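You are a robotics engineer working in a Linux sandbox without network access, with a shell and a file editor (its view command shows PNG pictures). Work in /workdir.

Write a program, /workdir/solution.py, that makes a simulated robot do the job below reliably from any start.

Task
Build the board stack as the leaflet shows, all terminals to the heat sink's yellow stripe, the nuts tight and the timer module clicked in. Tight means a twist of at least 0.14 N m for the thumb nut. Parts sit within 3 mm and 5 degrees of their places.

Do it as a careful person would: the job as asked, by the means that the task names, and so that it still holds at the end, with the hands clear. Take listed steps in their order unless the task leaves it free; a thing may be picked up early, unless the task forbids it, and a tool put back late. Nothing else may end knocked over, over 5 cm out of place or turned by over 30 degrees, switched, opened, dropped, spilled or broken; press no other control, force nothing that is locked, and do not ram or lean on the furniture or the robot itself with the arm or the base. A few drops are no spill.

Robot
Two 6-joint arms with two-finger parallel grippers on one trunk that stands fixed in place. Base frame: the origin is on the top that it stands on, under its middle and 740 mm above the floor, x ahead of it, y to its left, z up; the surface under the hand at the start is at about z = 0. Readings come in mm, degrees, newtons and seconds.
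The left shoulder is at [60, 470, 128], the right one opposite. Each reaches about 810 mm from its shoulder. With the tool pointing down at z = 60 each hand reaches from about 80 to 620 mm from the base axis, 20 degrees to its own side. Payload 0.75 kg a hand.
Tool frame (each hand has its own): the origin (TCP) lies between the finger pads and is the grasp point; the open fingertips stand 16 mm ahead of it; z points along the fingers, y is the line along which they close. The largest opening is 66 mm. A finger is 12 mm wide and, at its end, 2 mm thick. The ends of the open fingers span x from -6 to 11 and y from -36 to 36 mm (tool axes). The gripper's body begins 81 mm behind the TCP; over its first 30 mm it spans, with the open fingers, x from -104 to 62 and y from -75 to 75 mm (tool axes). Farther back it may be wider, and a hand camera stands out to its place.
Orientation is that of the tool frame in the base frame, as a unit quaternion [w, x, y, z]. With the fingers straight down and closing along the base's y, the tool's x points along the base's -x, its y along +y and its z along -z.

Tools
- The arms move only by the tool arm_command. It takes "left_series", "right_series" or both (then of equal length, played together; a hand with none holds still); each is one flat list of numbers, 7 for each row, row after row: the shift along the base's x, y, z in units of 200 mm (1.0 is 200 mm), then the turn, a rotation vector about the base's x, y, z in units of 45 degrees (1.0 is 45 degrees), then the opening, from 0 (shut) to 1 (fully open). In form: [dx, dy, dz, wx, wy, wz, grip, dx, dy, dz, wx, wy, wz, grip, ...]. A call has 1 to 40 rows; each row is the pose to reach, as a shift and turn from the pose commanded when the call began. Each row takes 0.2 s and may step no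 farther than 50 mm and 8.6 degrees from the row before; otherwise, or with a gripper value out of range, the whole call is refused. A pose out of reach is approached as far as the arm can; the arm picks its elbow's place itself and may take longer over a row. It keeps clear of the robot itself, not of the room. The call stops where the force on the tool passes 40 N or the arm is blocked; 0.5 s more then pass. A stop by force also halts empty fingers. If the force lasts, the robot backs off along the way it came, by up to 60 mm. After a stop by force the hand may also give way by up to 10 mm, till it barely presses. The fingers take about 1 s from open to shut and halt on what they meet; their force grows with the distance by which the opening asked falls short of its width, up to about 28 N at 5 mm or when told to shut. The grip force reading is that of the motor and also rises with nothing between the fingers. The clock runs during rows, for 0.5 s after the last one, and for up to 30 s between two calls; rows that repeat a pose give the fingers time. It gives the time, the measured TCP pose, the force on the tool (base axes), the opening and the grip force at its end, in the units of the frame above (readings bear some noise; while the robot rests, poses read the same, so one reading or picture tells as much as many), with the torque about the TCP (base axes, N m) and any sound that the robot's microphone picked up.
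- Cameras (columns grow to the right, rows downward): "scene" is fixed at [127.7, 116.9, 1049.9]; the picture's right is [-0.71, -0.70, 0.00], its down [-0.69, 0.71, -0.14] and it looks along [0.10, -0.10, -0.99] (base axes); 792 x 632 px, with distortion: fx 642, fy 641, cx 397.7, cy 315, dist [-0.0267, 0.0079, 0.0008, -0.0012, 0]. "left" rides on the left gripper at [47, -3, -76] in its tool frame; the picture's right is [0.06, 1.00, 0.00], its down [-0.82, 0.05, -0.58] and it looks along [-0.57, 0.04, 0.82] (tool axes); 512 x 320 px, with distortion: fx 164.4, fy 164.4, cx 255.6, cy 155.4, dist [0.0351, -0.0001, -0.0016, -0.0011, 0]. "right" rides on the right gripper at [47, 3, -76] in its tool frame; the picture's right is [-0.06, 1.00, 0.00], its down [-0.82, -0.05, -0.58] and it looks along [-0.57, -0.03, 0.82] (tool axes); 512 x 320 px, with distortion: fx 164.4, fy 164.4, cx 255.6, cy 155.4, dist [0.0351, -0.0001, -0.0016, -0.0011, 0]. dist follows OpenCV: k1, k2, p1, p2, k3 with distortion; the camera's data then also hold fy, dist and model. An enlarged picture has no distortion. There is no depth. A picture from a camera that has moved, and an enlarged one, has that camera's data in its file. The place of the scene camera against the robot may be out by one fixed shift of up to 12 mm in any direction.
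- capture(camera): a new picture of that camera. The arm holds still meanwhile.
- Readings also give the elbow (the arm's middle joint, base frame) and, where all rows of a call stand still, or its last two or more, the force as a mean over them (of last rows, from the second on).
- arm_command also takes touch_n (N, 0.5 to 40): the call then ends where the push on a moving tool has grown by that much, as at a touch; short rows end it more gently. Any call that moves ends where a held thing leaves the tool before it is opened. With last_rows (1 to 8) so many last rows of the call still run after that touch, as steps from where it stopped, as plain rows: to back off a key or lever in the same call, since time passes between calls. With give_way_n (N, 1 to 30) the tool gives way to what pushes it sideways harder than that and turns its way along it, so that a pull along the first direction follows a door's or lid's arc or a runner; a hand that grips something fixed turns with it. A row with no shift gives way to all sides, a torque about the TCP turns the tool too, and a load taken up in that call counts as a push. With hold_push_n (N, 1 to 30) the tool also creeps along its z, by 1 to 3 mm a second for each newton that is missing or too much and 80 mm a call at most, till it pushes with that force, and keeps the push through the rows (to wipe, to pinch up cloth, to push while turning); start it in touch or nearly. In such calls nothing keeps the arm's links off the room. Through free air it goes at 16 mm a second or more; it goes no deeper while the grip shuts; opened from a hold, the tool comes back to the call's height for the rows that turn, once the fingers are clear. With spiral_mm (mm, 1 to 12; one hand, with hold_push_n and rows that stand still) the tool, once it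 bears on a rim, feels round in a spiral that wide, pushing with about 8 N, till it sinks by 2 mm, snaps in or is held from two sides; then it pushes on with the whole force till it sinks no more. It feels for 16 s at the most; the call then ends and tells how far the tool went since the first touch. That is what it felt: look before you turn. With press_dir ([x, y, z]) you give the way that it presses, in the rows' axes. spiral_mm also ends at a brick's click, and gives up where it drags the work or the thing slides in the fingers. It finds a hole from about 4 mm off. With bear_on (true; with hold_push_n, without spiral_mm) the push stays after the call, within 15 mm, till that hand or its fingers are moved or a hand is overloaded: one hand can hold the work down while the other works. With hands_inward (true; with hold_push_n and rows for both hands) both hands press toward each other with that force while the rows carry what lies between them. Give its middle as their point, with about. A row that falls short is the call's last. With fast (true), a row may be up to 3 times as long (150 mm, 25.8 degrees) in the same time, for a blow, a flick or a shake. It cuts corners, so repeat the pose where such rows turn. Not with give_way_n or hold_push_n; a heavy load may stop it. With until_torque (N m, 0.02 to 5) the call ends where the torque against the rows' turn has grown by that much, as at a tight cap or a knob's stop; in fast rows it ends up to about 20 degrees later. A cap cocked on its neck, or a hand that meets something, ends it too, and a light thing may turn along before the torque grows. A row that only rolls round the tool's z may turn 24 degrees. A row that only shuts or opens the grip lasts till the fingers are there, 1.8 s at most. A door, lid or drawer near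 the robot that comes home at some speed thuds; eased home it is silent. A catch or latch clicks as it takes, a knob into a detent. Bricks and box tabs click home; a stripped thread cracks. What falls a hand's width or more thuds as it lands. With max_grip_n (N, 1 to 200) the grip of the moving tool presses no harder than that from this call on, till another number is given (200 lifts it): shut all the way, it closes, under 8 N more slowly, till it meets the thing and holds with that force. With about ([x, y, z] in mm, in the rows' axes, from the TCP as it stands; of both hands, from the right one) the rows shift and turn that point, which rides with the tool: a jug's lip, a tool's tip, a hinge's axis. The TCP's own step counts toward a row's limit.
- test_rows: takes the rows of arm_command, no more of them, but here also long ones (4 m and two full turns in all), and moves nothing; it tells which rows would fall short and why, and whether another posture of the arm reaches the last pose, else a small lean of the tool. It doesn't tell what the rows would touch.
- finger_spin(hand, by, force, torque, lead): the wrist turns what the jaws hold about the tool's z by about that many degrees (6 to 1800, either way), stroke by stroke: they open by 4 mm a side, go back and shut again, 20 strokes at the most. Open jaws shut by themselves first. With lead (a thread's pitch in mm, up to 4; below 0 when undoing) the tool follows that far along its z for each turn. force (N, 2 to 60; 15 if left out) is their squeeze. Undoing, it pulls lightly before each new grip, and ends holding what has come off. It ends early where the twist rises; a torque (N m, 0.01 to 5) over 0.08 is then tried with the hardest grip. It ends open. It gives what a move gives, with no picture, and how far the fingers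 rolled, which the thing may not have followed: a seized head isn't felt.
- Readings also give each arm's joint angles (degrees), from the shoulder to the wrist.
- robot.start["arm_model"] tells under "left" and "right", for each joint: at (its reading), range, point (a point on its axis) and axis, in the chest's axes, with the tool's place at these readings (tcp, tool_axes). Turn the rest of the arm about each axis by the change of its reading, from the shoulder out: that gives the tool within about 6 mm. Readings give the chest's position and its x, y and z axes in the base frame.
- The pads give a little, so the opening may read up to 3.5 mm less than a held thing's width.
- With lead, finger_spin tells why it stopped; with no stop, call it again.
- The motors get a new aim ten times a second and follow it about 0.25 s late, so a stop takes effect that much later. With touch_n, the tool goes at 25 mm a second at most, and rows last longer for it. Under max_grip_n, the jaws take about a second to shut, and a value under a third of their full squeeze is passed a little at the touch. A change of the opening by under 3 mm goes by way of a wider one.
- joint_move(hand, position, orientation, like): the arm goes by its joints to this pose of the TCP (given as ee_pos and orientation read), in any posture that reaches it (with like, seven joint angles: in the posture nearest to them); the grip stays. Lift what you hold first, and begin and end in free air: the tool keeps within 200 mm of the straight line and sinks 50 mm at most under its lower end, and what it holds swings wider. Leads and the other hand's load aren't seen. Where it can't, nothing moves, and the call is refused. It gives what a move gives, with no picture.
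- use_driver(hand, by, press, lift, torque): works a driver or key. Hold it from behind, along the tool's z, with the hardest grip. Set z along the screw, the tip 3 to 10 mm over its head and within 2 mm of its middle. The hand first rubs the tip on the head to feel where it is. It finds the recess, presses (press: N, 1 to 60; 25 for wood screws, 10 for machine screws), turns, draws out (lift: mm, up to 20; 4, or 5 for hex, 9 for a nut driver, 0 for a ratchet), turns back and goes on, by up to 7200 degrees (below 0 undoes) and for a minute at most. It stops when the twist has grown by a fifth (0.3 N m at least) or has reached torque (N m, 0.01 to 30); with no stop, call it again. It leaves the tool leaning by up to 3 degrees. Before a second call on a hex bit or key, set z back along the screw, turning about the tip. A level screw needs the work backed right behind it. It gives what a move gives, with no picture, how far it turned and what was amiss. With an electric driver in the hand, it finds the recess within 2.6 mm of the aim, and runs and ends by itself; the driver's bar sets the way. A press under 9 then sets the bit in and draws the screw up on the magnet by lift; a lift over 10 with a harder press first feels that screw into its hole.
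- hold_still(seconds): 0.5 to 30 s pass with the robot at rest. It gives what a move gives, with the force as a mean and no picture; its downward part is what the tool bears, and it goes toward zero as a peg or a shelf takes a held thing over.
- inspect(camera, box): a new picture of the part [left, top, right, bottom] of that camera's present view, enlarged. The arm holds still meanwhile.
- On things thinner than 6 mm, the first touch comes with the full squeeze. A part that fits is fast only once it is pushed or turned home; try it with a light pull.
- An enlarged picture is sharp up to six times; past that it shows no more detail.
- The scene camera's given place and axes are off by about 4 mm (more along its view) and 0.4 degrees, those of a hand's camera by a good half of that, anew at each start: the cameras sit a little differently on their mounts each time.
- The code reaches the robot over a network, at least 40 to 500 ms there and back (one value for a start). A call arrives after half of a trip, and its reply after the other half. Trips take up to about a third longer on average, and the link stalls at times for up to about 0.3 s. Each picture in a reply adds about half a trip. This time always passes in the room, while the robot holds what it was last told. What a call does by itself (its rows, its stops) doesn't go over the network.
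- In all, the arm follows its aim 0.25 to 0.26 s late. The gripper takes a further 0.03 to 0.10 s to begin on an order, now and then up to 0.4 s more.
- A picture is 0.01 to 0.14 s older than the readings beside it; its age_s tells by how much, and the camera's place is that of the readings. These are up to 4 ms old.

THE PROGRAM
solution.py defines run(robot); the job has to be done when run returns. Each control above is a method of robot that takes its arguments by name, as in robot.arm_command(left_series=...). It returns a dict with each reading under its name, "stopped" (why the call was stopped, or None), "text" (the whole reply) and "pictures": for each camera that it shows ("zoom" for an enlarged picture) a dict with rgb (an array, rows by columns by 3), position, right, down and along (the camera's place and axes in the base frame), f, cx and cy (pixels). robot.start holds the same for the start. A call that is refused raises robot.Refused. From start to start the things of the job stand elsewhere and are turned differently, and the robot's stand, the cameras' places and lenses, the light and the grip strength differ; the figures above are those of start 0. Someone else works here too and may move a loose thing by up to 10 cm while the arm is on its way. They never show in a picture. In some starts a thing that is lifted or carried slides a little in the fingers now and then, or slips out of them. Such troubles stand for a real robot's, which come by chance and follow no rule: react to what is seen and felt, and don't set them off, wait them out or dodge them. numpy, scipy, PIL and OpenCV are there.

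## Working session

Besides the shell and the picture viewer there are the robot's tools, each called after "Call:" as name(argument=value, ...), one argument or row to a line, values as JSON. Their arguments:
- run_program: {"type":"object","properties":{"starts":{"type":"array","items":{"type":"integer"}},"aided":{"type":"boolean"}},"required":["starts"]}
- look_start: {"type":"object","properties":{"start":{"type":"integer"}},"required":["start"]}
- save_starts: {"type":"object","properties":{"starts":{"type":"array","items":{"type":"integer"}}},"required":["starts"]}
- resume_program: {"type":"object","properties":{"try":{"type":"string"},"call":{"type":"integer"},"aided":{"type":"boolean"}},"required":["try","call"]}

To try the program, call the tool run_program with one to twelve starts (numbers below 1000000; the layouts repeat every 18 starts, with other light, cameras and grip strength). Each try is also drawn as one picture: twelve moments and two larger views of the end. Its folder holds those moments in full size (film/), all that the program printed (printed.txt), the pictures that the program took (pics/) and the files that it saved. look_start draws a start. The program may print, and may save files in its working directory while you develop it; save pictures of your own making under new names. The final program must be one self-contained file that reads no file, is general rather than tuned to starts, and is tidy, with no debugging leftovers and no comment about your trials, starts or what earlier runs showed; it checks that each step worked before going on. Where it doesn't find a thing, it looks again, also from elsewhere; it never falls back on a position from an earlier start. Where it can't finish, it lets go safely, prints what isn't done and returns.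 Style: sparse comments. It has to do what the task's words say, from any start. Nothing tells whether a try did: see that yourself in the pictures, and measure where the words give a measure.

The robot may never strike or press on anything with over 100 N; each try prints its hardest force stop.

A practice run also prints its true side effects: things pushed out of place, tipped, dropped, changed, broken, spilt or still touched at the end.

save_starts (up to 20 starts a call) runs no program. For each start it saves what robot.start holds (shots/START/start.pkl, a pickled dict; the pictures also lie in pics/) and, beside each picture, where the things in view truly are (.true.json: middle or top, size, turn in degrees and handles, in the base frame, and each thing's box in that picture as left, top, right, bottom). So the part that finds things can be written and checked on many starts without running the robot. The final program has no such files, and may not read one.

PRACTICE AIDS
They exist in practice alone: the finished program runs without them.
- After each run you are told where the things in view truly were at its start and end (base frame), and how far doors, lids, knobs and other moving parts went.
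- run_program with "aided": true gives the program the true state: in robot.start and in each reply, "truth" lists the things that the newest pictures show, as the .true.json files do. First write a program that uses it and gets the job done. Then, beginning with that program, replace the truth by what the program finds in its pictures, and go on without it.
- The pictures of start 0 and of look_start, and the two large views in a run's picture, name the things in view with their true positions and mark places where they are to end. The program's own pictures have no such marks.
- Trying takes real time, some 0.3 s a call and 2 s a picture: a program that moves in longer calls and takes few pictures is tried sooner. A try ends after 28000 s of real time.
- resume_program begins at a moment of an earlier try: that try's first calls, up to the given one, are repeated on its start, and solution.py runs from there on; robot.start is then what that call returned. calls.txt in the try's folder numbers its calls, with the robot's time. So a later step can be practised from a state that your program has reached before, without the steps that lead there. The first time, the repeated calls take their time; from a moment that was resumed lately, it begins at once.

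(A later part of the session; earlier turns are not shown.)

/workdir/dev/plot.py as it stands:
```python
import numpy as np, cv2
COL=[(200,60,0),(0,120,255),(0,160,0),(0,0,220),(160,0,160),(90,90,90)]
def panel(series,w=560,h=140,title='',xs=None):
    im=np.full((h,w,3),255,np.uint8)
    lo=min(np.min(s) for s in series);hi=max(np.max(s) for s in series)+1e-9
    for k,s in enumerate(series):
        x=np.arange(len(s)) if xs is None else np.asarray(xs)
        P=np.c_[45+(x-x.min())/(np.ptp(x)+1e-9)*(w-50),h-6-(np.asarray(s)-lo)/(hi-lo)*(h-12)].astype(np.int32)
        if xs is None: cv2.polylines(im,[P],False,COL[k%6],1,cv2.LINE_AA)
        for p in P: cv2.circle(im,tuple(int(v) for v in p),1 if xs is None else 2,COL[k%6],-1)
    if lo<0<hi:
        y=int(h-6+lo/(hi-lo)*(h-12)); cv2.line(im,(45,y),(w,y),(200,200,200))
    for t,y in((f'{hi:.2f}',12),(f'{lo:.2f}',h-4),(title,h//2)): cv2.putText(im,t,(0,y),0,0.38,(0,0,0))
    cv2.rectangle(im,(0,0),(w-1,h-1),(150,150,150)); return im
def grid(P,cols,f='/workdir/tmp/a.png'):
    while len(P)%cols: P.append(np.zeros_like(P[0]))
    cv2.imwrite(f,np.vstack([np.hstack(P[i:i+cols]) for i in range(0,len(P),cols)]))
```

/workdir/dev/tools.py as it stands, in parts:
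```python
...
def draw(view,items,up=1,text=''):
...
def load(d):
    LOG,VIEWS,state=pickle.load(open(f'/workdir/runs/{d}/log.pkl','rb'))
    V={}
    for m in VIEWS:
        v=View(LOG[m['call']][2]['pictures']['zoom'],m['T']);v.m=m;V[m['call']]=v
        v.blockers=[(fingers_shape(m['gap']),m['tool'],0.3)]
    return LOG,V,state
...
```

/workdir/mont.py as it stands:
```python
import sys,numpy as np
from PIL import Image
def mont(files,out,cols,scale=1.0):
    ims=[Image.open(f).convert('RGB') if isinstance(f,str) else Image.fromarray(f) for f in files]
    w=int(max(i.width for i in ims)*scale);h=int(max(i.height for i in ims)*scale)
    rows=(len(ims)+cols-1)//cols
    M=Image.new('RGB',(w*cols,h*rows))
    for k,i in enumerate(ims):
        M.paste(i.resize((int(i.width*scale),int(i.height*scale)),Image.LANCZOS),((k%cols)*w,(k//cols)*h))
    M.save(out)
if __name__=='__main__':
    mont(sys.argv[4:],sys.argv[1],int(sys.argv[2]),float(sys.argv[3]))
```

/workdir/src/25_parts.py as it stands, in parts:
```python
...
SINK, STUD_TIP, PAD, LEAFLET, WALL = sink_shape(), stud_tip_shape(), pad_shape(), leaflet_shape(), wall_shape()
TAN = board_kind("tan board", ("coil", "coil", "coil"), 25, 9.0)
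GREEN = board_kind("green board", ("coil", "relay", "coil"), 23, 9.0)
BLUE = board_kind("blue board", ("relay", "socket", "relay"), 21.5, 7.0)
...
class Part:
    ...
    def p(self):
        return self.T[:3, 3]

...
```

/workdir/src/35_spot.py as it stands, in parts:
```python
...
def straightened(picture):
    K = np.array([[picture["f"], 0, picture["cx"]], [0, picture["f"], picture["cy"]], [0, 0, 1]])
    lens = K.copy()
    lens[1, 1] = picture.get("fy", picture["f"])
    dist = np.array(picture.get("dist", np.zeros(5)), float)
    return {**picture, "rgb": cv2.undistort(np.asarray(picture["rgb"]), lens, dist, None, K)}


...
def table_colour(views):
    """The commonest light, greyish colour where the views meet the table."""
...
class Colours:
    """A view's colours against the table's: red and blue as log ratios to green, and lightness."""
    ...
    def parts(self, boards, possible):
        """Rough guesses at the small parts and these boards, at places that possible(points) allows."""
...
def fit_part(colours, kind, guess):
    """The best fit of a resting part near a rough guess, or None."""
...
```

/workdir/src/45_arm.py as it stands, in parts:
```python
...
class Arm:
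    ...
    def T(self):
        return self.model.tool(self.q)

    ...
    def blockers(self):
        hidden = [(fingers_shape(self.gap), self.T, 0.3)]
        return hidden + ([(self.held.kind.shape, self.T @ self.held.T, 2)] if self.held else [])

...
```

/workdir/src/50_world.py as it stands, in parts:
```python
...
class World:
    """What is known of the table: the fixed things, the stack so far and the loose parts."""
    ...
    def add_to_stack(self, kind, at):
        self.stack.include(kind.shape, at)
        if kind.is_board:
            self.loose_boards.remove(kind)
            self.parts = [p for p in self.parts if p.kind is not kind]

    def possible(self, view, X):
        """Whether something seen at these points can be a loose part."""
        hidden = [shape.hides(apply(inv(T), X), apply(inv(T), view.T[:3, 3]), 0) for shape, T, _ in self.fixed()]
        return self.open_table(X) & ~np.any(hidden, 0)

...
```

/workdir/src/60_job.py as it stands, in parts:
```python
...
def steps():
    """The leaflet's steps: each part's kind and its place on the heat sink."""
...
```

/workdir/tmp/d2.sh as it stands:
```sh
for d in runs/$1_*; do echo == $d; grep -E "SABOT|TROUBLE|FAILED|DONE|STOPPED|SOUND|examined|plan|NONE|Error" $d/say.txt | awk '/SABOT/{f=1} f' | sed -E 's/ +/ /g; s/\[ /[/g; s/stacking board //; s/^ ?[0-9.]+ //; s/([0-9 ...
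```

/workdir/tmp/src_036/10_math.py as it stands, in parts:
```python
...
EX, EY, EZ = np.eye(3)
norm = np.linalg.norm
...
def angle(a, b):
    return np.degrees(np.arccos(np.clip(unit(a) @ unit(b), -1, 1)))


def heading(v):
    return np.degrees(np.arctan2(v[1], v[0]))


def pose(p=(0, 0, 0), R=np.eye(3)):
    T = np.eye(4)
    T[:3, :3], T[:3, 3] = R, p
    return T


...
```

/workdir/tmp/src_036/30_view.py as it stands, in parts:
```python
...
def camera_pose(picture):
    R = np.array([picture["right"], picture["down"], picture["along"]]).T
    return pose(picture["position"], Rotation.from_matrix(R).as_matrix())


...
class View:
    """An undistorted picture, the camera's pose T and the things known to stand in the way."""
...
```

```bash
cd /workdir && cat dev/tools.py; echo ------; cat tmp/v2.py; echo ------; cat tmp/v3.py; echo -----; cat dev/hooks.py; echo ----; cat dev/exp1.py; echo ----; cat dev/sab.py; ls runs | tail -70 | tr '\n' ' '; df -h . | tail -1
```

```text
import sys,glob,pickle,os
sys.path[:0]=['/workdir','/workdir/dev']
for _f in sorted(glob.glob('/workdir/src/[0-8]*.py')): exec(compile(open(_f).read(),_f,'exec'))
from mont import mont
from plot import panel,grid
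np.set_printoptions(precision=2,suppress=True,linewidth=200)
def draw(view,items,up=1,text=''):
    im=cv2.resize(view.rgb,None,fx=up,fy=up,interpolation=cv2.INTER_CUBIC)
    for shape,T in items:
        _,X,uv,n,t=view.outline(shape,T)
        if not len(X): continue
        m,s=view.find_edges(uv,n,t,2.5)
        for p,mm,ss in zip(uv,m,s):
            cv2.circle(im,tuple(int(v) for v in np.round(((p+.5)*up-.5)*16)),16,(0,255,0) if ss>0.035 and abs(mm)<1 else (255,0,0),-1,cv2.LINE_AA,4)
    cv2.putText(im,text,(3,16),0,0.55,(255,255,0),1,cv2.LINE_AA)
    return im
def bundle(views,Ts,build,par,free,iters=5,reach=(6,4,3,2.5,2.5)):
    """fit shape dims and one pose per view (or per group of views)"""
    par=dict(par);Ts=list(Ts)
    for it in range(iters):
        sh=build(par); shd=[build({**par,k:par[k]+0.01}) for k in free]
        n=len(free); A=np.eye(n)*0.01;b=np.zeros(n);back=[];res=[]
        for v,T in zip(views,Ts):
            idx,X,uv,nr,t=v.outline(sh,T); w0=reach[min(it,len(reach)-1)]
            m,s=v.find_edges(uv,nr,t,w0); P=apply(inv(v.T),X)
            g=np.c_[nr,-(nr*P[:,:2]).sum(1)/P[:,2]]*v.f/P[:,2:]@v.T[:3,:3].T
            J=np.c_[g,np.cross(X-T[:3,3],g)]; eye=apply(inv(T),v.T[:3,3])
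            D=np.array([((apply(T,d.samples(eye)[idx,:3])-X)*g).sum(1)/0.01 for d in shd]).T
            w=s/(s+.08)/(1+(m/(0.45*w0))**2)**2
            H=np.linalg.inv(J.T@(w[:,None]*J)+1e-3*np.eye(6)); C=J.T@(w[:,None]*D); e=J.T@(w*m)
            A+=D.T@(w[:,None]*D)-C.T@H@C; b+=D.T@(w*m)-C.T@H@e; back.append((H,C,e)); res.append(m[s>0.035])
        d=np.linalg.solve(A,b)
        for k,x in zip(free,d): par[k]+=x
        Ts=[nudged(T,H@(e-C@d)) for T,(H,C,e) in zip(Ts,back)]
    sd=np.sqrt(np.diag(np.linalg.inv(A)))
    print('median px',round(np.median(np.abs(np.concatenate(res))),3),', '.join(f'{k}={par[k]:.2f}({s:.2f})' for k,s in zip(free,sd)))
    return par,Ts
def load(d):
    LOG,VIEWS,state=pickle.load(open(f'/workdir/runs/{d}/log.pkl','rb'))
    V={}
    for m in VIEWS:
        v=View(LOG[m['call']][2]['pictures']['zoom'],m['T']);v.m=m;V[m['call']]=v
        v.blockers=[(fingers_shape(m['gap']),m['tool'],0.3)]
    return LOG,V,state
def bundlez(views,Ts,zs,build,par,free,iters=6,reach=(4,3,2.5,2.5,2.5),zsd=0.5):
    par=dict(par);Ts=[pose(v.at_height(v.project(T[:3,3]),z),T[:3,:3]) for v,T,z in zip(views,Ts,zs)]
    for it in range(iters):
        sh=build(par); shd=[build({**par,k:par[k]+0.01}) for k in free]
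        n=len(free); A=np.eye(n)*0.01;b=np.zeros(n);back=[];res=[]
        for v,T,z in zip(views,Ts,zs):
            idx,X,uv,nr,t=v.outline(sh,T); w0=reach[min(it,len(reach)-1)]
            m,s=v.find_edges(uv,nr,t,w0); P=apply(inv(v.T),X)
            g=np.c_[nr,-(nr*P[:,:2]).sum(1)/P[:,2]]*v.f/P[:,2:]@v.T[:3,:3].T
            J=np.c_[g,np.cross(X-T[:3,3],g)]; eye=apply(inv(T),v.T[:3,3])
            D=np.array([((apply(T,d.samples(eye)[idx,:3])-X)*g).sum(1)/0.01 for d in shd]).T
            w=s/(s+.08)/(1+(m/(0.45*w0))**2)**2
            pr=np.diag([1e-3,1e-3,1/zsd**2,1/.005**2,1/.005**2,1e-1]);pull=np.r_[0,0,z-T[2,3],rotvec(swing(T[:3,2],EZ))]
            H=np.linalg.inv(J.T@(w[:,None]*J)+pr); C=J.T@(w[:,None]*D); e=J.T@(w*m)+pr@pull
            A+=D.T@(w[:,None]*D)-C.T@H@C; b+=D.T@(w*m)-C.T@H@e; back.append((H,C,e)); res.append(m[s>0.035])
        d=np.linalg.solve(A,b)
        for k,x in zip(free,d): par[k]+=x
        Ts=[nudged(T,H@(e-C@d)) for T,(H,C,e) in zip(Ts,back)]
    sd=np.sqrt(np.diag(np.linalg.inv(A)))
    print(len(views),'median px',round(np.median(np.abs(np.concatenate(res))),3),', '.join(f'{k}={par[k]:.2f}({s:.2f})' for k,s in zip(free,sd)))
    return par,Ts
KINDS = {k.name: k for k in (TAN, GREEN, BLUE, SPACER, NUT, TIMER)}
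def cases(what,name='',pattern='*'):
    for f in sorted(glob.glob(f'/workdir/tmp/sets/{pattern}.pkl')):
        for c in pickle.load(open(f,'rb')):
            if c['what']==what and name in c['name']:
                m=c['m'];c['view']=View({**c['pic'],'rgb':cv2.imdecode(c['pic']['rgb'],1)},m['T'],[(fingers_shape(m['gap']),m['tool'],0.3),(SINK,c['sink'],.5)])
                yield c
------
import sys,time,json
sys.path.insert(0,'dev')
from tools import *
ims=[]
cs=(('035_start84',50,TAN,(272.9,-17.4,28.2)),('035_start84',54,TAN,(272.9,-17.4,28.2)),('035_start87',368,BLUE,(211,95.7,4.2)),('035_start91',194,GREEN,(161,103,4.2)),('035_start83',488,BLUE,(475,-35,4.2)),('035_start95',181,GREEN,(300,30,60)),('106',342,BLUE,0),('106',346,BLUE,0),('106',359,BLUE,0))
last=None
for r,c,kind,p in cs:
    if r=='106':
        j=json.load(open(f'runs/036_start106/pics/{c}_zoom.json')); j['rgb']=cv2.imread(f'runs/036_start106/pics/{c}_zoom.png')[:,:,::-1].copy()
        v=View(j,camera_pose(j)); col=Colours(v,np.median(v.rgb.reshape(-1,3),0)); p=(87,118,4.2)
    else:
        if r!=last: LOG,V,st=load(r); last=r
        v=V[c]; v.blockers.append((SINK,st['sink'],0.5)); col=Colours(v,v.m['table'])
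    t=time.time(); f=fit_part(col,kind,pose(p))
    txt=f'{r[-2:]} {c} '+(f'{f.share:.2f}/{f.count} {f.T[:3,3].round()} tilt {angle(f.T[:3,2],EZ):.0f} y_up {f.T[2,1]:.1f}' if f else 'none')
    print(txt,round(time.time()-t,1), [(np.round(b.span),round(b.area),round(b.length),round(b.width)) for b in col.blobs(col.masks[kind],15,8,500)])
    ims.append(draw(v,[(kind.shape,f.T)] if f else [],1,txt))
ims=[cv2.resize(i,(512,320)) for i in ims]
cv2.imwrite('tmp/a.png',np.vstack([np.hstack(ims[i:i+3]) for i in (0,3,6)])[:,:,::-1])
------
import sys,time,json
sys.path.insert(0,'dev')
from tools import *
LOG,V,st=load('035_start84'); kind=TAN
v=V[50]; v.blockers.append((SINK,st['sink'],0.5)); col=Colours(v,v.m['table'])
print([heading(b[:3,0]) for b in col.backs(kind,44)])
sp=(15,15,10,12,12,10)
for g in resting_poses(col,kind,pose((272.9,-17.4,28.2))):
    out=[]
    for T in g:
        f=Fit([v],kind.shape,T,sp,5,v.slide(kind.shape,T,9)); f=Fit([v],kind.shape,T,sp,2.5,f.T)
        out.append((round(f.score),round(f.share,2),f.count,round(angle(f.T[:3,2],EZ)),f.T[:3,3].round().tolist(),bool(plausible(col,kind,f)),T[2,3].round()))
    print(len(g),sorted(out)[::-1][:3])
-----

# ================================================================ DEV ONLY
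import pickle, time, os
np.set_printoptions(precision=2, suppress=True, linewidth=220)
LOG = []
CLOCK = [0.0]
LINES = []
def say(*a):
    LINES.append(f"{CLOCK[0]:6.1f} c{len(LOG)-1} " + " ".join(f"{x:.2f}" if isinstance(x, float) else str(x) for x in a))
def deg(x): return np.r_[x[:3], np.degrees(x[3:])]
class Spy:
    def __init__(s, robot):
        s.robot, s.start, s.Refused = robot, robot.start, robot.Refused
        LOG.append(('start', {}, robot.start))
    def __getattr__(s, name):
        def call(**k):
            if CLOCK[0] > 2300 and not hasattr(Spy, 'late'):
                Spy.late = True
                raise Lost('dev time limit')
            r = getattr(s.robot, name)(**k)
            LOG.append((name, k, r))
            if 't' in r: CLOCK[0] = r['t']
            if r.get('stopped'): say('STOPPED', name, r['stopped'])
            if any('out of reach' in key for key in r): say('STOPPED short', [v for key, v in r.items() if 'out of reach' in key])
            for l in r['text'].split('\n'):
                if l.startswith(('sound', 'heard')): say('SOUND', l)
            return r
        return call
VIEWS = []
def wrap_method(cls, name, after):
    if not hasattr(cls, name): return
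    old = getattr(cls, name)
    def new(self, *a, **k):
        r = old(self, *a, **k)
        after(self, r, *a, **k)
        return r
    setattr(cls, name, new)
def _looked(arm, view, *a, **k):
    view.call = len(LOG) - 1
    VIEWS.append(dict(call=view.call, hand=arm.hand, T=view.T, tool=arm.T, gap=arm.gap, table=arm.table, held=arm.held and (arm.held.kind.name, arm.held.T.copy()), q=arm.q))
wrap_method(Arm, 'look', _looked)
wrap_method(Calibration, 'learn', lambda m, r, q, fit, sink: say('sink', fit.share, fit.count, 'off', deg(offset(fit.T, sink)), 'res', deg(offset(m.sightings[-1][1], m.tool(q)))))
wrap_method(Arm, 'find_fingers', lambda a, r: say('fingers', a.hand, r, a.mount[:3, 3]))
wrap_method(Arm, 'settle', lambda a, r, goal, *x, **k: say('  settle', deg(offset(a.T, goal)).round(1), 'elbow', int(np.degrees(a.q[2]))))
wrap_method(Arm, 'glide', lambda a, r, goal, *x, **k: say('  glide', deg(offset(a.T, goal)).round(1), 'F', a.reply[a.hand + '_ft_force'], 'gap', a.gap))
wrap_method(Job, 'move', lambda j, r, arm, goal, *x, **k: say('  move', arm.hand, goal[:3, 3].round(), deg(offset(arm.T, goal))))
def finish(job):
    state = dict(arms=[(a.model.x, a.model.sightings, a.mount, a.table) for a in job.arms], sink=job.world and job.world.sink, leaflet=job.world and job.world.leaflet)
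    pickle.dump((LOG, VIEWS, state), open('log.pkl', 'wb'))
    open('say.txt', 'w').write('\n'.join(LINES) + '\n')
def tr(r):
    return ' '.join(f"{t['name'][:3]}{t['centre']}t{t.get('tilt')}" for t in r.get('truth', []))
def near_truth(p):
    for n, k, r in LOG[::-1][:3]:
        th = r.get('truth') or []
        if th:
            t = min(th, key=lambda t: norm(np.array(t['centre']) - p))
            return f"TRUTH {t['name']} {t['centre']} yaw {t['yaw']} tilt {t.get('tilt')}"
    return ''
def P(T): return f"{T[:3, 3].round(1)} yaw {heading(T[:3, 0]):.1f} tilt {angle(T[:3, 2], EZ):.1f}"
FITS = []
LASTFIT = []
def shares():
    s = ' '.join(LASTFIT); LASTFIT.clear(); return s
_refit, _fit_part = refit, fit_part
def refit(view, kind, T, *a, **k):
    f = _refit(view, kind, T, *a, **k)
    FITS.append((getattr(view, 'call', 0), kind.name, f.T, f.share))
    LASTFIT.append(f'{f.share:.2f}/{f.count}')
    return f
def fit_part(c, kind, T, *a, **k):
    f = _fit_part(c, kind, T, *a, **k)
    FITS.append((getattr(c.view, 'call', 0), kind.name, f.T if f else T, f.share if f else 0))
    say('  fit_part', kind.name, *((f.share, f.count, P(f.T)) if f else ('NONE', P(T))), near_truth(T[:3, 3]))
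    return f
wrap_method(Job, 'plan', lambda j, m, part, *a: say('  plan', part.kind.name, part.p.round(), m.arm.hand, float(m.cost), 'stopover' * m.stopover, 'leans', int(angle(m.pick[:3, 2], -EZ)), int(angle(m.put[:3, 2], -EZ)), m.put[:3, 3].round()))
wrap_method(Arm, 'grip', lambda a, r, g, *x, **k: say('  grip', float(g), '->', a.gap, a.reply[a.hand + '_gripper_force']))
wrap_method(Job, 'prepare', lambda j, r: say('PREPARED', P(j.world.sink), 'leaflet', P(j.world.leaflet), *[f'{p.kind.name[:3]}{p.p[:2].round()}' for p in j.world.parts]))
wrap_method(World, 'take_in', lambda w, r, c: say('  saw', *[f'{p.kind.name[:3]}{p.p[:2].round()}' for p in r]))
wrap_method(Job, 'scene_view', lambda j, r: say('SCENE'))
wrap_method(Job, 'pinpoint', lambda j, r, arm, kind, goal: say('  pinpoint', deg(offset(r, goal))))
wrap_method(Job, 'check_hold', lambda j, r, arm: say('  held', arm.held.p, 'tilt', angle(arm.held.T[:3, 2], -EZ), 'z', float((arm.T @ arm.held.T)[2, 3]), shares()[:40]))
wrap_method(Job, 'confirm', lambda j, r, arm, kind, goal, *a: say('  confirmed', deg(offset(r, goal)), shares()))
wrap_method(Job, 'examine', lambda j, r, arm, part, *a: say('  examined', P(part.T), shares(), near_truth(part.p)))

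wrap_method(Arm, 'spin', lambda a, r, plan, **k: say('  roll', a.T[:3, 3], 'Tz', a.reply[a.hand + '_ft_torque'][2], 'gap', a.gap, near_truth(a.T[:3, 3] - 10 * EZ)))
_twist = Wrench.twist
def twist(w):
    arm = w.arm; n = len(LOG); r = _twist(w)
    say('  twist', float(r), [x[2][arm.hand + '_ft_torque'][2] for x in LOG[n:]], LOG[-2][2][arm.hand + '_gripper_force'], LOG[-2][2][arm.hand + '_finger_gap'])
    return r
Wrench.twist = twist
wrap_method(Wrench, 'sweep', lambda w, r, plan, **k: len(plan) > 3 and say('  sweep', len(plan), (inv(w.arm.T) @ w.axis)[:3, 3].round(1), int(heading((inv(w.axis) @ w.arm.T)[:3, 0])), 'Tz', w.arm.torque, 'gap', w.arm.gap, near_truth(w.arm.T[:3, 3] - 10 * EZ)))
_recover = Job.recover
def recover(self, trouble, *a, **k):
    say('TROUBLE', repr(trouble), shares())
    return _recover(self, trouble, *a, **k)
Job.recover = recover
KINDS = {k.name: k for k in (TAN, GREEN, BLUE, SPACER, NUT, TIMER)}
SNAPS = {}
def snapshot(job):
    w = job.world
    return pickle.dumps(dict(arms=[(a.model.x, a.model.sightings, a.mount, a.mount, a.table, a.sent, a.opening, {k: v for k, v in a.lens.items() if k != 'rgb'}, a.chain.__dict__) for a in job.arms], sink=w.sink, leaflet=w.leaflet, base=w.base, bare=np.packbits(w.bare),
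        parts=[(p.kind.name, p.T, p.fitted) for p in w.parts], busy=job.busy and job.busy.hand))
_install = Job.install
def install(self, kind, at):
    n = list(steps()).index((kind, at))
    SNAPS[n] = (len(LOG) - 1, snapshot(self))
    say('STEP', n, kind.name, at)
    _install(self, kind, at)
    say('DONE', n, kind.name)
Job.install = install
def finish(job):
    state = dict(arms=[(a.model.x, a.model.sightings, a.mount, a.table) for a in job.arms], sink=job.world and job.world.sink, leaflet=job.world and job.world.leaflet, fits=FITS, snaps=SNAPS)
    pickle.dump((LOG, VIEWS, state), open('log.pkl', 'wb'))
    open('say.txt', 'w').write('\n'.join(LINES) + '\n')
wrap_method(Colours, 'newcomers', lambda c, r, before, kind: say('  newcomers', kind.name, *[p[:2].round() for p in r]))
----
def run(robot):
    import traceback
    resumed = 'restore' in globals()
    job = restore(Spy(robot)) if resumed else Job(Spy(robot))
    todo = list(steps())[STEP if resumed else 0:][:globals().get('COUNT', 16)]
    try:
        try:
            if not resumed: job.prepare()
            while todo:
                job.install(*todo[0])
                del todo[0]
                if CLOCK[0] > 2400: raise Lost('dev time limit')
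        except (Trouble, Lost) as e:
            say('FAILED', repr(e)); print('FAILED', repr(e), len(todo))
        job.withdraw(not todo)
    except Exception as e:
        say(traceback.format_exc()[-1200:])
        print(repr(e))
    finally:
        finish(job)
----
_play, _approaches = Arm.play, Job.approaches
SAB = dict(rng=None, todo=None, armed=None)
def approaches(self, arm, tool, goal, entry):
    if SAB['rng'] is None:
        rng = SAB['rng'] = np.random.default_rng(int(abs(self.world.sink[0, 3]) * 1000))
        SAB['todo'] = {*rng.choice([0, 5, 10], 2, replace=False).tolist(), *rng.choice([11, 12, 13, 14], 2, replace=False).tolist()}
    step = max(SNAPS)
    if step in SAB['todo']:
        SAB['todo'].discard(step); SAB['armed'] = int(SAB['rng'].choice([0, 1], p=[0.8, 0.2]))
    return _approaches(self, arm, tool, goal, entry)
def play(self, qs, opening=None, **options):
    if SAB['armed'] is not None and self.held and len(qs) > 2:
        SAB['armed'] -= 1
        if SAB['armed'] < 0:
            SAB['armed'] = None
            k = int(SAB['rng'].uniform(0.15, 0.97) * len(qs))
            say('SABOTAGE', self.held.kind.name, k, len(qs), options)
            _play(self, qs, [0] * k + [min(self.gap + 8, 66)] * (len(qs) - k), **options)
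            return self.grip(0)
    return _play(self, qs, opening, **options)
Arm.play, Job.approaches = play, approaches
031_start45 031_start46 031_start48 031_start49 031_start50 031_start51 032_start48 032_start50 032_start51 032_start52 032_start53 032_start54 032_start55 032_start56 032_start57 032_start58 032_start59 032_start60 033_start50 033_start56 033_start61 033_start62 033_start63 033_start64 033_start65 033_start66 033_start67 033_start68 033_start69 033_start70 034_start71 034_start72 034_start73 034_start74 034_start75 034_start76 034_start77 034_start78 034_start79 034_start80 034_start81 034_start85 035_start82 035_start83 035_start84 035_start86 035_start87 035_start88 035_start89 035_start90 035_start91 035_start93 035_start94 035_start95 036_start100 036_start101 036_start102 036_start103 036_start104 036_start105 036_start106 036_start107 036_start108 036_start109 036_start110 036_start111 037_start0 037_start2 037_start3 037_start5 /dev/vda        252G   16G   66G  19% /
```

```bash
cd /workdir && cat src/30_view.py; cat src/20_shape.py
```

```text
# ---------------------------------------------------------------- pictures

def camera_pose(picture):
    R = np.array([picture["right"], picture["down"], picture["along"]]).T
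    return pose(picture["position"], Rotation.from_matrix(R).as_matrix())


def pick_pixels(image, uv):
    uv = uv.astype(np.float32)
    return cv2.remap(image, uv[..., 0], uv[..., 1], cv2.INTER_LINEAR, borderMode=cv2.BORDER_REPLICATE)


class View:
    """An undistorted picture, the camera's pose T and the things known to stand in the way."""

    def __init__(self, picture, T, blockers=()):
        self.picture, self.rgb = picture, np.asarray(picture["rgb"])
        self.f, self.centre = picture["f"], np.array([picture["cx"], picture["cy"]])
        self.T, self.blockers = T, list(blockers)
        self.size = np.array(self.rgb.shape[1::-1])
        level = cv2.GaussianBlur(self.rgb.astype(np.float32), (0, 0), 0.8) / 120
        grey = level.mean(2, keepdims=True)
        self.tones = np.dstack([grey, 1.5 * (level - grey)])

    @staticmethod
    def pixels(picture, T, X):
        P = apply(inv(T), X)
        return P[..., :2] / np.maximum(P[..., 2:], 1) * picture["f"] + (picture["cx"], picture["cy"])

    def project(self, X):
        return self.pixels(self.picture, self.T, X)

    def rays(self, uv):
        xy = (np.asarray(uv, float) - self.centre) / self.f
        return unit(np.concatenate([xy, np.ones_like(xy[..., :1])], -1) @ self.T[:3, :3].T)

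    def at_height(self, uv, z):
        d = self.rays(uv)
        return self.T[:3, 3] + d * (z - self.T[2, 3]) / np.minimum(d[..., 2:], -1e-3)

    def scale(self, p):
        """Pixels to the mm at p."""
        return self.f / max(apply(inv(self.T), p)[2], 1)

    def shows(self, X, margin=3):
        X = np.atleast_2d(X)
        uv = self.project(X)
        seen = ((uv > margin) & (uv < self.size - 1 - margin)).all(1)
        for shape, T, grow in self.blockers:
            seen[seen] = ~shape.hides(apply(inv(T), X[seen]), apply(inv(T), self.T[:3, 3]), grow)
        return seen

    def outline(self, shape, T):
        """The visible edge samples: their numbers, points, pixels, outward normals and tones."""
        eye = apply(inv(T), self.T[:3, 3])
        S = shape.samples(eye)
        sight = unit(eye - S[:, :3])
        facing = ((sight * S[:, 10:]).sum(1) >= 0) & (np.abs((sight * S[:, 3:6]).sum(1)) < 0.992)
        index = np.flatnonzero(facing & self.shows(apply(T, S[:, :3])))
        index = index[~shape.hides(S[index, :3] + 0.7 * S[index, 10:] * EZ, eye)]
        S = S[index]
        X = apply(T, S[:, :3])
        uv = self.project(X)
        normal = unit(self.project(X + 0.01 * S[:, 3:6] @ T[:3, :3].T) - uv)[:, ::-1] * (1, -1)
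        out = self.project(X + 0.01 * S[:, 6:9] @ T[:3, :3].T) - uv
        normal *= np.where((normal * out).sum(1) < 0, -1, 1)[:, None]
        return index, X, uv, normal, S[:, 9]

    def contrast(self, uv, normal, tone, half=1.0):
        """Strength of an edge across the normals at the pixels uv[sample, candidate]."""
        n = half * normal[:, None]
        step = pick_pixels(self.tones, uv - n) - pick_pixels(self.tones, uv + n)
        return norm(step, axis=2) * (step[..., 0] * tone[:, None] >= 0)

    def find_edges(self, uv, normal, tone, reach):
        """For each sample, how far along its normal the likeliest edge lies, and its strength."""
        s = np.arange(-np.ceil(reach) - 1, np.ceil(reach) + 1.1, 0.5)
        g = self.contrast(uv[:, None] + s[:, None] * normal[:, None], normal, tone)
        peak = (g[:, 1:-1] >= g[:, :-2]) & (g[:, 1:-1] > g[:, 2:]) & (g[:, 1:-1] > 0.025)
        score = peak * g[:, 1:-1] / (g[:, 1:-1] + 0.1) * np.exp(-0.7 * (s[1:-1] / reach) ** 2)
        i, k = np.arange(len(uv)), score.argmax(1) + 1
        a, b, c = g[i, k - 1], g[i, k], g[i, k + 1]
        fine = np.clip(0.25 * (a - c) / np.minimum(a - 2 * b + c, -1e-9), -0.25, 0.25)
        return s[k] + fine, b * peak[i, k - 1]

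    def slide(self, shape, T, reach):
        """T shifted across the view, by up to reach mm, to where the outline matches best."""
        _, X, uv, normal, tone = self.outline(shape, T)
        if len(X) < 8:
            return T
        scale = self.f / apply(inv(self.T), X)[:, 2]
        step = max(1.5 / np.median(scale), reach / 16)
        g = np.arange(-reach, reach + step / 2, step)
        moves = np.stack(np.meshgrid(g, g), -1).reshape(-1, 2)
        at = uv[:, None] + scale[:, None, None] * moves
        half = max(1.0, 0.7 * step * np.median(scale))
        across = self.contrast(at, normal, tone, half)
        along = self.contrast(at, normal[:, ::-1] * (1, -1), 0 * tone, half)
        g = np.maximum(across - along, 0)
        score = (g / (g + 0.1)).mean(0) * (1 - 0.08 * (moves ** 2).sum(1) / reach ** 2)
        return shifted(T, self.T[:3, :2] @ moves[score.argmax()])


class Fit:
    """A shape's pose fitted to its edges in some views.

    spread is how far the pose may lie from the guess: three shifts (mm) and three turns
    (degrees), along the given axes. share is the part of the outline that found an edge."""

    def __init__(self, views, shape, guess, spread, reach=2.0, start=None, axes=np.eye(3)):
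        self.T = guess if start is None else start
        weight = np.kron(np.eye(2), axes.T) / np.r_[spread[:3], np.radians(spread[3:])][:, None]
        prior = weight.T @ weight
        self.info, self.share, self.count = prior, 0.0, 0
        for fraction in (1, 0.7, 0.5, 0.3, 0.2, 0.1, 0, 0):
            rows = [r for r in (self.match(v, shape, reach * fraction) for v in views) if r]
            if not rows:
                return
            J, miss, strength, window = (np.concatenate(c) for c in zip(*rows))
            pull, x = offset(guess, self.T), np.zeros(6)
            for _ in range(4):
                left = miss - J @ x
                w = strength / (strength + 0.08) / (1 + (left / (0.3 * window)) ** 2) ** 2 / (0.45 * window) ** 2
                self.info = J.T @ (w[:, None] * J) + prior
                x = np.linalg.solve(self.info, J.T @ (w * miss) + prior @ pull)
            self.T = nudged(self.T, x)
        good = (strength > 0.035) & (np.abs(miss - J @ x) < 0.45 * window)
        self.count, self.share = int(good.sum()), float(good.mean())

    @property
    def score(self):
        return self.count * self.share ** 4

    def match(self, view, shape, reach):
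        _, X, uv, normal, tone = view.outline(shape, self.T)
        if len(X) < 6:
            return None
        P = apply(inv(view.T), X)
        window = max(2.2, max(reach, shape.slack) * view.f / np.median(P[:, 2]))
        miss, strength = view.find_edges(uv, normal, tone, window)
        g = np.c_[normal, -(normal * P[:, :2]).sum(1) / P[:, 2]] * view.f / P[:, 2:] @ view.T[:3, :3].T
        return np.c_[g, np.cross(X - self.T[:3, 3], g)], miss, strength, np.full(len(X), window)

# ---------------------------------------------------------------- shapes

class Shape:
    """Boxes, upright cylinders and flat marks. Edges are sampled with an outward direction
    and a tone: 1 where the inside is brighter, -1 where darker, 0 where unknown. An edge
    with a facing counts only when it is seen from that side. Edges are sharp within slack.
    From the side and from below, a shape with a frame shows only the frame's silhouette."""

    def __init__(self, slack=0.3):
        self.slack, self.frame = slack, None
        self.boxes, self.cylinders, self.wedges, self.sides, self.edges = [], [], [], [], []

    def add_edge(self, X, along, out, tone=0, facing=0):
        self.edges.append(np.c_[X, 0 * X + along, 0 * X + out, np.full(len(X), tone), 0 * X + facing])

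    def line(self, a, b, out, n, tone=0, facing=0):
        a, b = np.array(a, float), np.array(b, float)
        self.add_edge(a + np.outer((np.arange(n) + 0.5) / n, b - a), unit(b - a), out, tone, facing)

    def rect(self, x, y, z, lx, ly, nx, ny, tone=0, far_only=False):
        centre, u, v = np.array([x, y, z]), EX * lx / 2, EY * ly / 2
        for side, span, n in ((v, u, nx), (-v, u, nx), (u, v, ny), (-u, v, ny)):
            self.line(centre + side - span, centre + side + span, unit(side), n, tone, -side * far_only)

    def ring(self, x, y, z, r, n, tone=0, facing=0):
        a = (np.arange(n) + 0.5) * 2 * np.pi / n
        out = np.c_[np.cos(a), np.sin(a), 0 * a]
        self.add_edge(out * r + (x, y, z), np.cross(EZ, out), out, tone, facing)

    def box(self, x, y, z0, z1, lx, ly, n=0):
        self.boxes.append(((x - lx / 2, y - ly / 2, z0), (x + lx / 2, y + ly / 2, z1)))
        for sx, sy in itertools.product((-1, 1), repeat=2) if n else ():
            corner = x + sx * lx / 2, y + sy * ly / 2
            self.line((*corner, z0), (*corner, z1), (sx, sy, 0), n)

    def cylinder(self, x, y, z0, z1, r, n=0):
        self.cylinders.append((x, y, z0, z1, r))
        self.sides += [(x, y, z0 + (z1 - z0) * (i + 0.5) / n, r) for i in range(n)]

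    def include(self, other, at):
        x, y, z = at
        self.boxes += [tuple(np.add(b, at)) for b in other.boxes]
        self.cylinders += [tuple(np.add(c, (x, y, z, z, 0))) for c in other.cylinders]
        self.sides += [tuple(np.add(s, (x, y, z, 0))) for s in other.sides]
        self.edges += [e + np.r_[at, np.zeros(10)] for e in other.edges]

    def frame_boxes(self):
        self.frame = Shape()
        outs = [out for out in np.array(list(itertools.product((-1, 0, 1), repeat=3))) if out @ out == 2]
        for (low, high), out in itertools.product(np.array(self.boxes), outs):
            middle, half = (low + high + out * (high - low)) / 2, (out == 0) * (high - low) / 2
            self.frame.line(middle - half, middle + half, out, int(norm(half) / 1.7) + 1)

    def samples(self, eye):
        """Rows of point, tangent, outward direction, tone and facing, as seen from eye."""
        if self.frame and eye[2] < 0.3 * norm(eye):
            S = self.frame.samples(eye)
            sight, out = eye - S[:, :3], S[:, 6:9]
            return S[np.abs((sight * out).sum(1)) < np.abs((sight * np.cross(out, S[:, 3:6])).sum(1))]
        rows = list(self.edges)
        if self.sides:
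            S = np.array(self.sides)
            d = (eye - S[:, :3]) * (1, 1, 0)
            c = np.minimum(S[:, 3] / (norm(d, axis=1) + 1e-9), 1)[:, None]
            for s in (-1, 1):
                out = unit(d) * c + s * np.cross(EZ, unit(d)) * np.sqrt(1 - c * c)
                rows.append(np.c_[S[:, :3] + out * S[:, 3:], np.tile(EZ, (len(S), 1)), out, np.zeros((len(S), 4))])
        return np.vstack(rows)

    def hides(self, X, eye, grow=-0.15):
        """Which of the points the solids hide from eye."""
        D = eye - X
        X, D = X.T.copy()[:, None], np.where(np.abs(D) < 1e-6, 1e-6, D).T.copy()[:, None]
        hidden = np.zeros(X.shape[2], bool)
        if self.boxes:
            low, high = np.array(self.boxes).transpose(1, 2, 0)[..., None]
            a, b = (low - grow - X) / D, (high + grow - X) / D
            hidden |= crosses(np.minimum(a, b).max(0), np.maximum(a, b).min(0)).any(0)
        if self.cylinders:
            x, y, z0, z1, r = np.array(self.cylinders).T[..., None]
            x, y = X[0] - x, X[1] - y
            dd, pd = D[0] ** 2 + D[1] ** 2, x * D[0] + y * D[1]
            root = np.sqrt(np.maximum(pd * pd - dd * (x * x + y * y - (r + grow) ** 2), 0))
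            a, b = (z0 - grow - X[2]) / D[2], (z1 + grow - X[2]) / D[2]
            hidden |= crosses(np.maximum((-pd - root) / dd, np.minimum(a, b)),
                              np.minimum((-pd + root) / dd, np.maximum(a, b))).any(0)
        for planes in self.wedges:
            rate = planes[:, :3] @ D[:, 0] + 1e-9
            t = (grow - planes[:, 3:] - planes[:, :3] @ X[:, 0]) / rate
            hidden |= crosses(np.where(rate < 0, t, 0).max(0), np.where(rate > 0, t, 1).min(0))
        return hidden

    def depth(self, X):
        """Distance of the points from the boxes and cylinders; negative inside."""
        X = np.asarray(X, float).T.copy()[:, None]
        outside = []
        if self.boxes:
            low, high = np.array(self.boxes).transpose(1, 2, 0)[..., None]
            outside.append(np.maximum(low - X, X - high))
        if self.cylinders:
            x, y, z0, z1, r = np.array(self.cylinders).T[..., None]
            outside.append(np.array([np.hypot(X[0] - x, X[1] - y) - r, np.maximum(z0 - X[2], X[2] - z1)]))
        depths = [(norm(np.maximum(d, 0), axis=0) + np.minimum(d.max(0), 0)).min(0) for d in outside]
        return np.min([np.full(X.shape[2], 1e6), *depths], 0)


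def crosses(enter, leave):
    return np.maximum(enter, 0) < np.minimum(leave, 1)
```

```bash
cd /workdir && cat > tmp/v5.py <<'EOF'
import sys,time,json
sys.path.insert(0,'dev')
from tools import *
for r in sys.argv[1:]:
    LOG,V,st=load(r)
    S=list(steps()); starts={n:c for n,(c,_) in st['snaps'].items()}
    w=World(st['sink'],[np.array([60,470,128.]),np.array([60,-470,128.])]); w.leaflet=st['leaflet']
    truth={}; n=0; out=[]; good=0
    for c,(name,k,rep) in enumerate(LOG):
        for t in rep.get('truth',[]): truth[t['name']]=np.array(t['centre'])
        while n+1 in starts and c>starts[n+1]:
            w.add_to_stack(*S[n]); n+=1
        if not w.loose_boards: break
        if name=='capture' and k.get('camera')=='scene':
            pic=straightened(rep['pictures']['scene']); v=View(pic,camera_pose(pic)); col=Colours(v,table_colour([v]))
        elif c in V and not V[c].m['held'] and c>starts[0]:
            v=V[c]; col=Colours(v,v.m['table'])
        else: continue
        for part in col.parts(w.loose_boards,lambda X:w.possible(v,X)):
            if not part.kind.is_board: continue
            ts=[p for nm,p in truth.items() if part.kind.name.split()[0] in nm]
            d=min(norm((p-part.p)[:2]) for p in ts) if ts else -1
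            if d>45: out.append((c,name[:3],part.kind.name[:3],part.p[:2].round().tolist(),'BACK' if part.p[2]>14 else 'pat'))
            else: good+=1
    print(r,good,out,flush=True)
EOF
ls runs | grep -E "^03[34]_" > tmp/list.txt; (head -12 tmp/list.txt | xargs python3 tmp/v5.py > tmp/o1.txt 2>&1 &) ; tail -12 tmp/list.txt | xargs python3 tmp/v5.py > tmp/o2.txt 2>&1; sleep 20; cat tmp/o1.txt tmp/o2.txt | cut -c1-420
```

```text
033_start50 32 []
033_start56 23 []
033_start61 46 []
033_start62 27 []
033_start63 34 []
033_start64 30 []
033_start65 32 []
033_start66 27 []
033_start67 31 []
033_start68 27 []
033_start69 30 []
033_start70 31 []
034_start71 33 []
034_start72 28 []
034_start73 24 []
034_start74 20 []
034_start75 27 []
034_start76 25 []
034_start77 31 []
034_start78 27 []
034_start79 37 []
034_start80 31 []
034_start81 29 []
034_start85 29 []
```

```bash
cd /workdir && for s in 0 2 5; do echo == $s; grep -E "SABOT|TROUBLE|FAILED|DONE|fit_part|newcomers" runs/037_start$s/say.txt | awk '/SABOT/{f=1} f' | sed -E 's/ +/ /g; s/stacking board //g' | cut -c1-190 | head -14; done
```

```text
== 0
 59.9 c39 SABOTAGE studs green board 1.00 0.00
 70.5 c44 TROUBLE Slip('the green board has fallen') 
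 77.1 c51 newcomers green board [ 386. -573.] [ 320. -624.] [359. 87.]
 83.8 c53 fit_part green board 0.62 105 [353.4 85.7 51.1] yaw 89.8 tilt 132.3 TRUTH [350.0, 89.0, 49.0] yaw -90.0 tilt 124
 91.4 c57 fit_part green board 0.65 117 [354.8 102. 77.5] yaw 89.8 tilt 126.8 TRUTH [350.0, 89.0, 49.0] yaw -90.0 tilt 124
 327.6 c210 FAILED Lost('no green board was found')
== 2
 64.2 c39 SABOTAGE studs tan board 3.79 0.00
 76.4 c44 TROUBLE Slip('the tan board has fallen') 
 84.5 c52 newcomers tan board [360. -5.]
 90.2 c54 fit_part tan board 0.70 112 [348.6 2.4 41.5] yaw 90.3 tilt 135.7 TRUTH [350.0, -10.0, 50.0] yaw 90.0 tilt 124
 96.9 c56 fit_part tan board 0.92 104 [355.8 3.3 55.3] yaw -88.3 tilt 134.3 TRUTH [350.0, -10.0, 50.0] yaw 90.0 tilt 124
 105.3 c59 fit_part tan board 0.91 99 [368.3 -20.5 33.1] yaw 92.3 tilt 128.4 TRUTH [350.0, -10.0, 50.0] yaw 90.0 tilt 124
 114.2 c62 fit_part tan board NONE [368.3 -20.5 33.1] yaw 92.3 tilt 128.4 TRUTH [350.0, -10.0, 50.0] yaw 90.0 tilt 124
 124.2 c66 fit_part tan board NONE [365.9 -20.4 32.4] yaw 92.0 tilt 128.3 TRUTH [350.0, -10.0, 50.0] yaw 90.0 tilt 124
 129.9 c69 TROUBLE Mistake('the tan board was not where it was expected') 0.53/63
 408.3 c227 FAILED Lost('no tan board was found')
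== 5
 72.2 c39 SABOTAGE studs blue board 0.85 0.00
 83.6 c44 TROUBLE Slip('the blue board has fallen') 
 90.9 c51 newcomers blue board [ 833. 2154.] [1093. 1870.] [ 976. 1504.] [1185. -126.] [ 879. -188.] [343. 74.]
 98.5 c53 fit_part blue board 0.80 102 [292. 45.5 33.7] yaw 90.4 tilt 90.8 TRUTH [298.0, 43.0, 50.0] yaw -90.0 tilt 121
 107.9 c55 fit_part blue board NONE [292. 45.5 33.7] yaw 90.4 tilt 90.8 TRUTH [298.0, 43.0, 50.0] yaw -90.0 tilt 121
 119.6 c59 fit_part blue board NONE [294.8 46.1 30.6] yaw 89.9 tilt 92.7 TRUTH [298.0, 43.0, 50.0] yaw -90.0 tilt 121
 134.6 c64 TROUBLE Trouble('the fingers missed the blue board') 
 146.6 c70 fit_part blue board 0.79 112 [292.3 39.8 45. ] yaw -90.7 tilt 90.3 TRUTH [283.0, 43.0, 53.0] yaw -90.0 tilt 93
 156.3 c74 fit_part blue board NONE [292.3 39.8 45. ] yaw -90.7 tilt 90.3 TRUTH [283.0, 43.0, 53.0] yaw -90.0 tilt 93
 165.7 c77 SABOTAGE set 103 1.00
 177.6 c82 TROUBLE Slip('the blue board has fallen') 
 185.1 c89 newcomers blue board [ 845. 2157.] [1126. 1841.] [ 906. 1426.] [1060. 1315.] [ 732. 1105.] [333. 62.] [184. 40.]
 193.2 c91 fit_part blue board 0.95 181 [161.5 22.7 27.3] yaw -87.3 tilt 99.6 TRUTH [151.0, 20.0, 28.0] yaw -88.0 tilt 99
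 211.1 c98 fit_part blue board 0.73 124 [163.2 19.1 40. ] yaw -86.7 tilt 75.9 TRUTH [151.0, 20.0, 28.0] yaw -88.0 tilt 99
```

```bash
cd /workdir && cat > tmp/v6.py <<'EOF'
import sys,time,json
sys.path.insert(0,'dev')
from tools import *
cs=[('037_start0',c,GREEN,(353,86,46)) for c in (53,57)]+[('037_start2',c,TAN,(353,-5,46)) for c in (54,56,59,62)]+[('037_start5',c,BLUE,(300,45,46)) for c in (53,55,59,70,74)]+[('035_start95',181,GREEN,(300,30,60))]
if __name__=='__main__':
  ims=[];last=None
  for r,c,kind,p in cs:
    if r!=last: LOG,V,st=load(r); last=r
    v=V[c]; v.blockers.append((SINK,st['sink'],0.5)); col=Colours(v,v.m['table'])
    t=time.time(); f=fit_part(col,kind,pose(p))
    tr=[x for n,k,rep in LOG[:c+1] for x in rep.get('truth',[]) if kind.name.split()[0] in x['name']][-1]
    sk=[x for n,k,rep in LOG[:c+1] for x in rep.get('truth',[]) if 'sink' in x['name']][-1]
    txt=f'{r[-2:]} {c} '+(f'{f.share:.2f}/{f.count} {f.T[:3,3].round()} t{angle(f.T[:3,2],EZ):.0f} y{heading(f.T[:3,0]):.0f}' if f else 'none')
    print(txt,round(time.time()-t,1),'TRUTH',np.array(tr['centre'])+np.r_[(st['sink'][:2,3]-sk['centre'][:2]).round(),0],tr['yaw'],tr.get('tilt'))
    ims.append(draw(v,[(kind.shape,f.T)] if f else [],1,txt))
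  ims=[cv2.resize(i,(512,320)) for i in ims]
  cv2.imwrite('tmp/a.png',np.vstack([np.hstack(ims[i:i+3]) for i in (0,3,6,9)])[:,:,::-1])
EOF
python3 tmp/v6.py
```

```text
Traceback (most recent call last):
  File "/workdir/tmp/v6.py", line 11, in <module>
    tr=[x for n,k,rep in LOG[:c+1] for x in rep.get('truth',[]) if kind.name.split()[0] in x['name']][-1]
       ~~~~~~~~~~~~~~~~~~~~~~~~~~~~~~~~~~~~~~~~~~~~~~~~~~~~~~~~~~~~~~~~~~~~~~~~~~~~~~~~~~~~~~~~~~~~~~^^^^
IndexError: list index out of range
```

View /workdir/tmp/a.png

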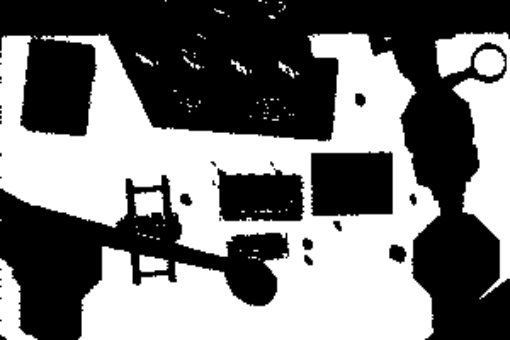

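```bash
cd /workdir && python3 - <<'EOF'
import sys
sys.path.insert(0,'dev')
from tools import *
LOG,V,st=load('037_start0')
print([(t['name'],t['centre']) for t in LOG[0][2]['truth']])
print(LOG[0][2]['truth'][3])
EOF
```

```text
[('stacking board', [469.0, 210.0, 9.0]), ('stacking board', [200.0, 294.0, 18.0]), ('stacking board', [341.0, 395.0, 23.0]), ('spacer', [476.0, 83.0, 12.0]), ('spacer', [402.0, -106.0, 18.0]), ('spacer', [448.0, -39.0, 12.0]), ('spacer', [412.0, -40.0, 12.0]), ('spacer', [235.0, 135.0, 12.0]), ('spacer', [297.0, -331.0, 12.0]), ('spacer', [480.0, -120.0, 12.0]), ('spacer', [465.0, 37.0, 12.0]), ('thumb nut', [260.0, -68.0, 7.0]), ('thumb nut', [223.0, -265.0, 7.0]), ('thumb nut', [319.0, -278.0, 7.0]), ('thumb nut', [256.0, 86.0, 7.0]), ('timer module', [255.0, 181.0, 14.0])]
{'name': 'spacer', 'centre': [476.0, 83.0, 12.0], 'size': [12.0, 12.0, 24.0], 'yaw': 100.0, 'tilt': 0, 'foot_top_z': [0.0, 24.0]}
```

```bash
cd /workdir && python3 - <<'EOF'
s=open('tmp/v5.py').read()
s=s.replace("for t in rep.get('truth',[]): truth[t['name']]=np.array(t['centre'])","for t in rep.get('truth',[]):\n            if 'board' in t['name']: truth[tuple(t['centre'])]=np.array(t['centre'])")
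s=s.replace("ts=[p for nm,p in truth.items() if part.kind.name.split()[0] in nm]","ts=[T[:3,3] for cc,nm,T,sh in st['fits'] if nm==part.kind.name and sh>0.7 and T[2,3]<30]\n            d2=min(norm((p-part.p)[:2]) for p in truth.values())")
s=s.replace("part.p[:2].round().tolist(),","part.p[:2].round().tolist(),round(d),round(d2),")
s=s.replace("else: good+=1","else: good+=1; backs+=part.p[2]>14; assert d>=0").replace("good=0","good=backs=0").replace("print(r,good,out","print(r,good,backs,out")
open('tmp/v5.py','w').write(s)
s=open('tmp/v6.py').read()
s=s.replace("tr=[x for n,k,rep in LOG[:c+1] for x in rep.get('truth',[]) if kind.name.split()[0] in x['name']][-1]","tr=[x for n,k,rep in LOG[:c+1] for x in rep.get('truth',[]) if 'board' in x['name'] and x['tilt']>30][-1]")
s=s.replace("sk=[x for n,k,rep in LOG[:c+1] for x in rep.get('truth',[]) if 'sink' in x['name']][-1]","sk=[x for n,k,rep in LOG for x in rep.get('truth',[]) if 'sink' in x['name']][0]")
open('tmp/v6.py','w').write(s)
EOF
(head -12 tmp/list.txt | xargs python3 tmp/v5.py > tmp/o1.txt 2>&1 &) ; tail -12 tmp/list.txt | xargs python3 tmp/v5.py > tmp/o2.txt 2>&1; python3 tmp/v6.py; cat tmp/o1.txt tmp/o2.txt | cut -c1-420
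```

```text
033_start50 32 0 []
033_start56 23 0 []
033_start61 46 0 []
033_start62 27 0 []
033_start63 34 0 []
033_start64 30 0 []
033_start65 32 0 []
033_start66 27 0 []
033_start67 31 0 []
033_start68 27 0 []
033_start69 30 0 []
034_start71 33 0 []
034_start72 27 0 [(285, 'ins', 'blu', [397.0, 41.0], 361, 62, 'BACK')]
034_start73 24 1 []
034_start74 20 0 []
034_start75 27 0 []
034_start76 25 0 []
034_start77 31 0 []
034_start78 27 0 []
034_start79 37 0 []
034_start80 31 0 []
034_start81 29 0 []
034_start85 28 0 [(250, 'ins', 'blu', [80.0, 268.0], 70, 41, 'pat')]Traceback (most recent call last):
  File "/workdir/tmp/v6.py", line 12, in <module>
    sk=[x for n,k,rep in LOG for x in rep.get('truth',[]) if 'sink' in x['name']][0]
       ~~~~~~~~~~~~~~~~~~~~~~~~~~~~~~~~~~~~~~~~~~~~~~~~~~~~~~~~~~~~~~~~~~~~~~~~~~^^^
IndexError: list index out of range
```

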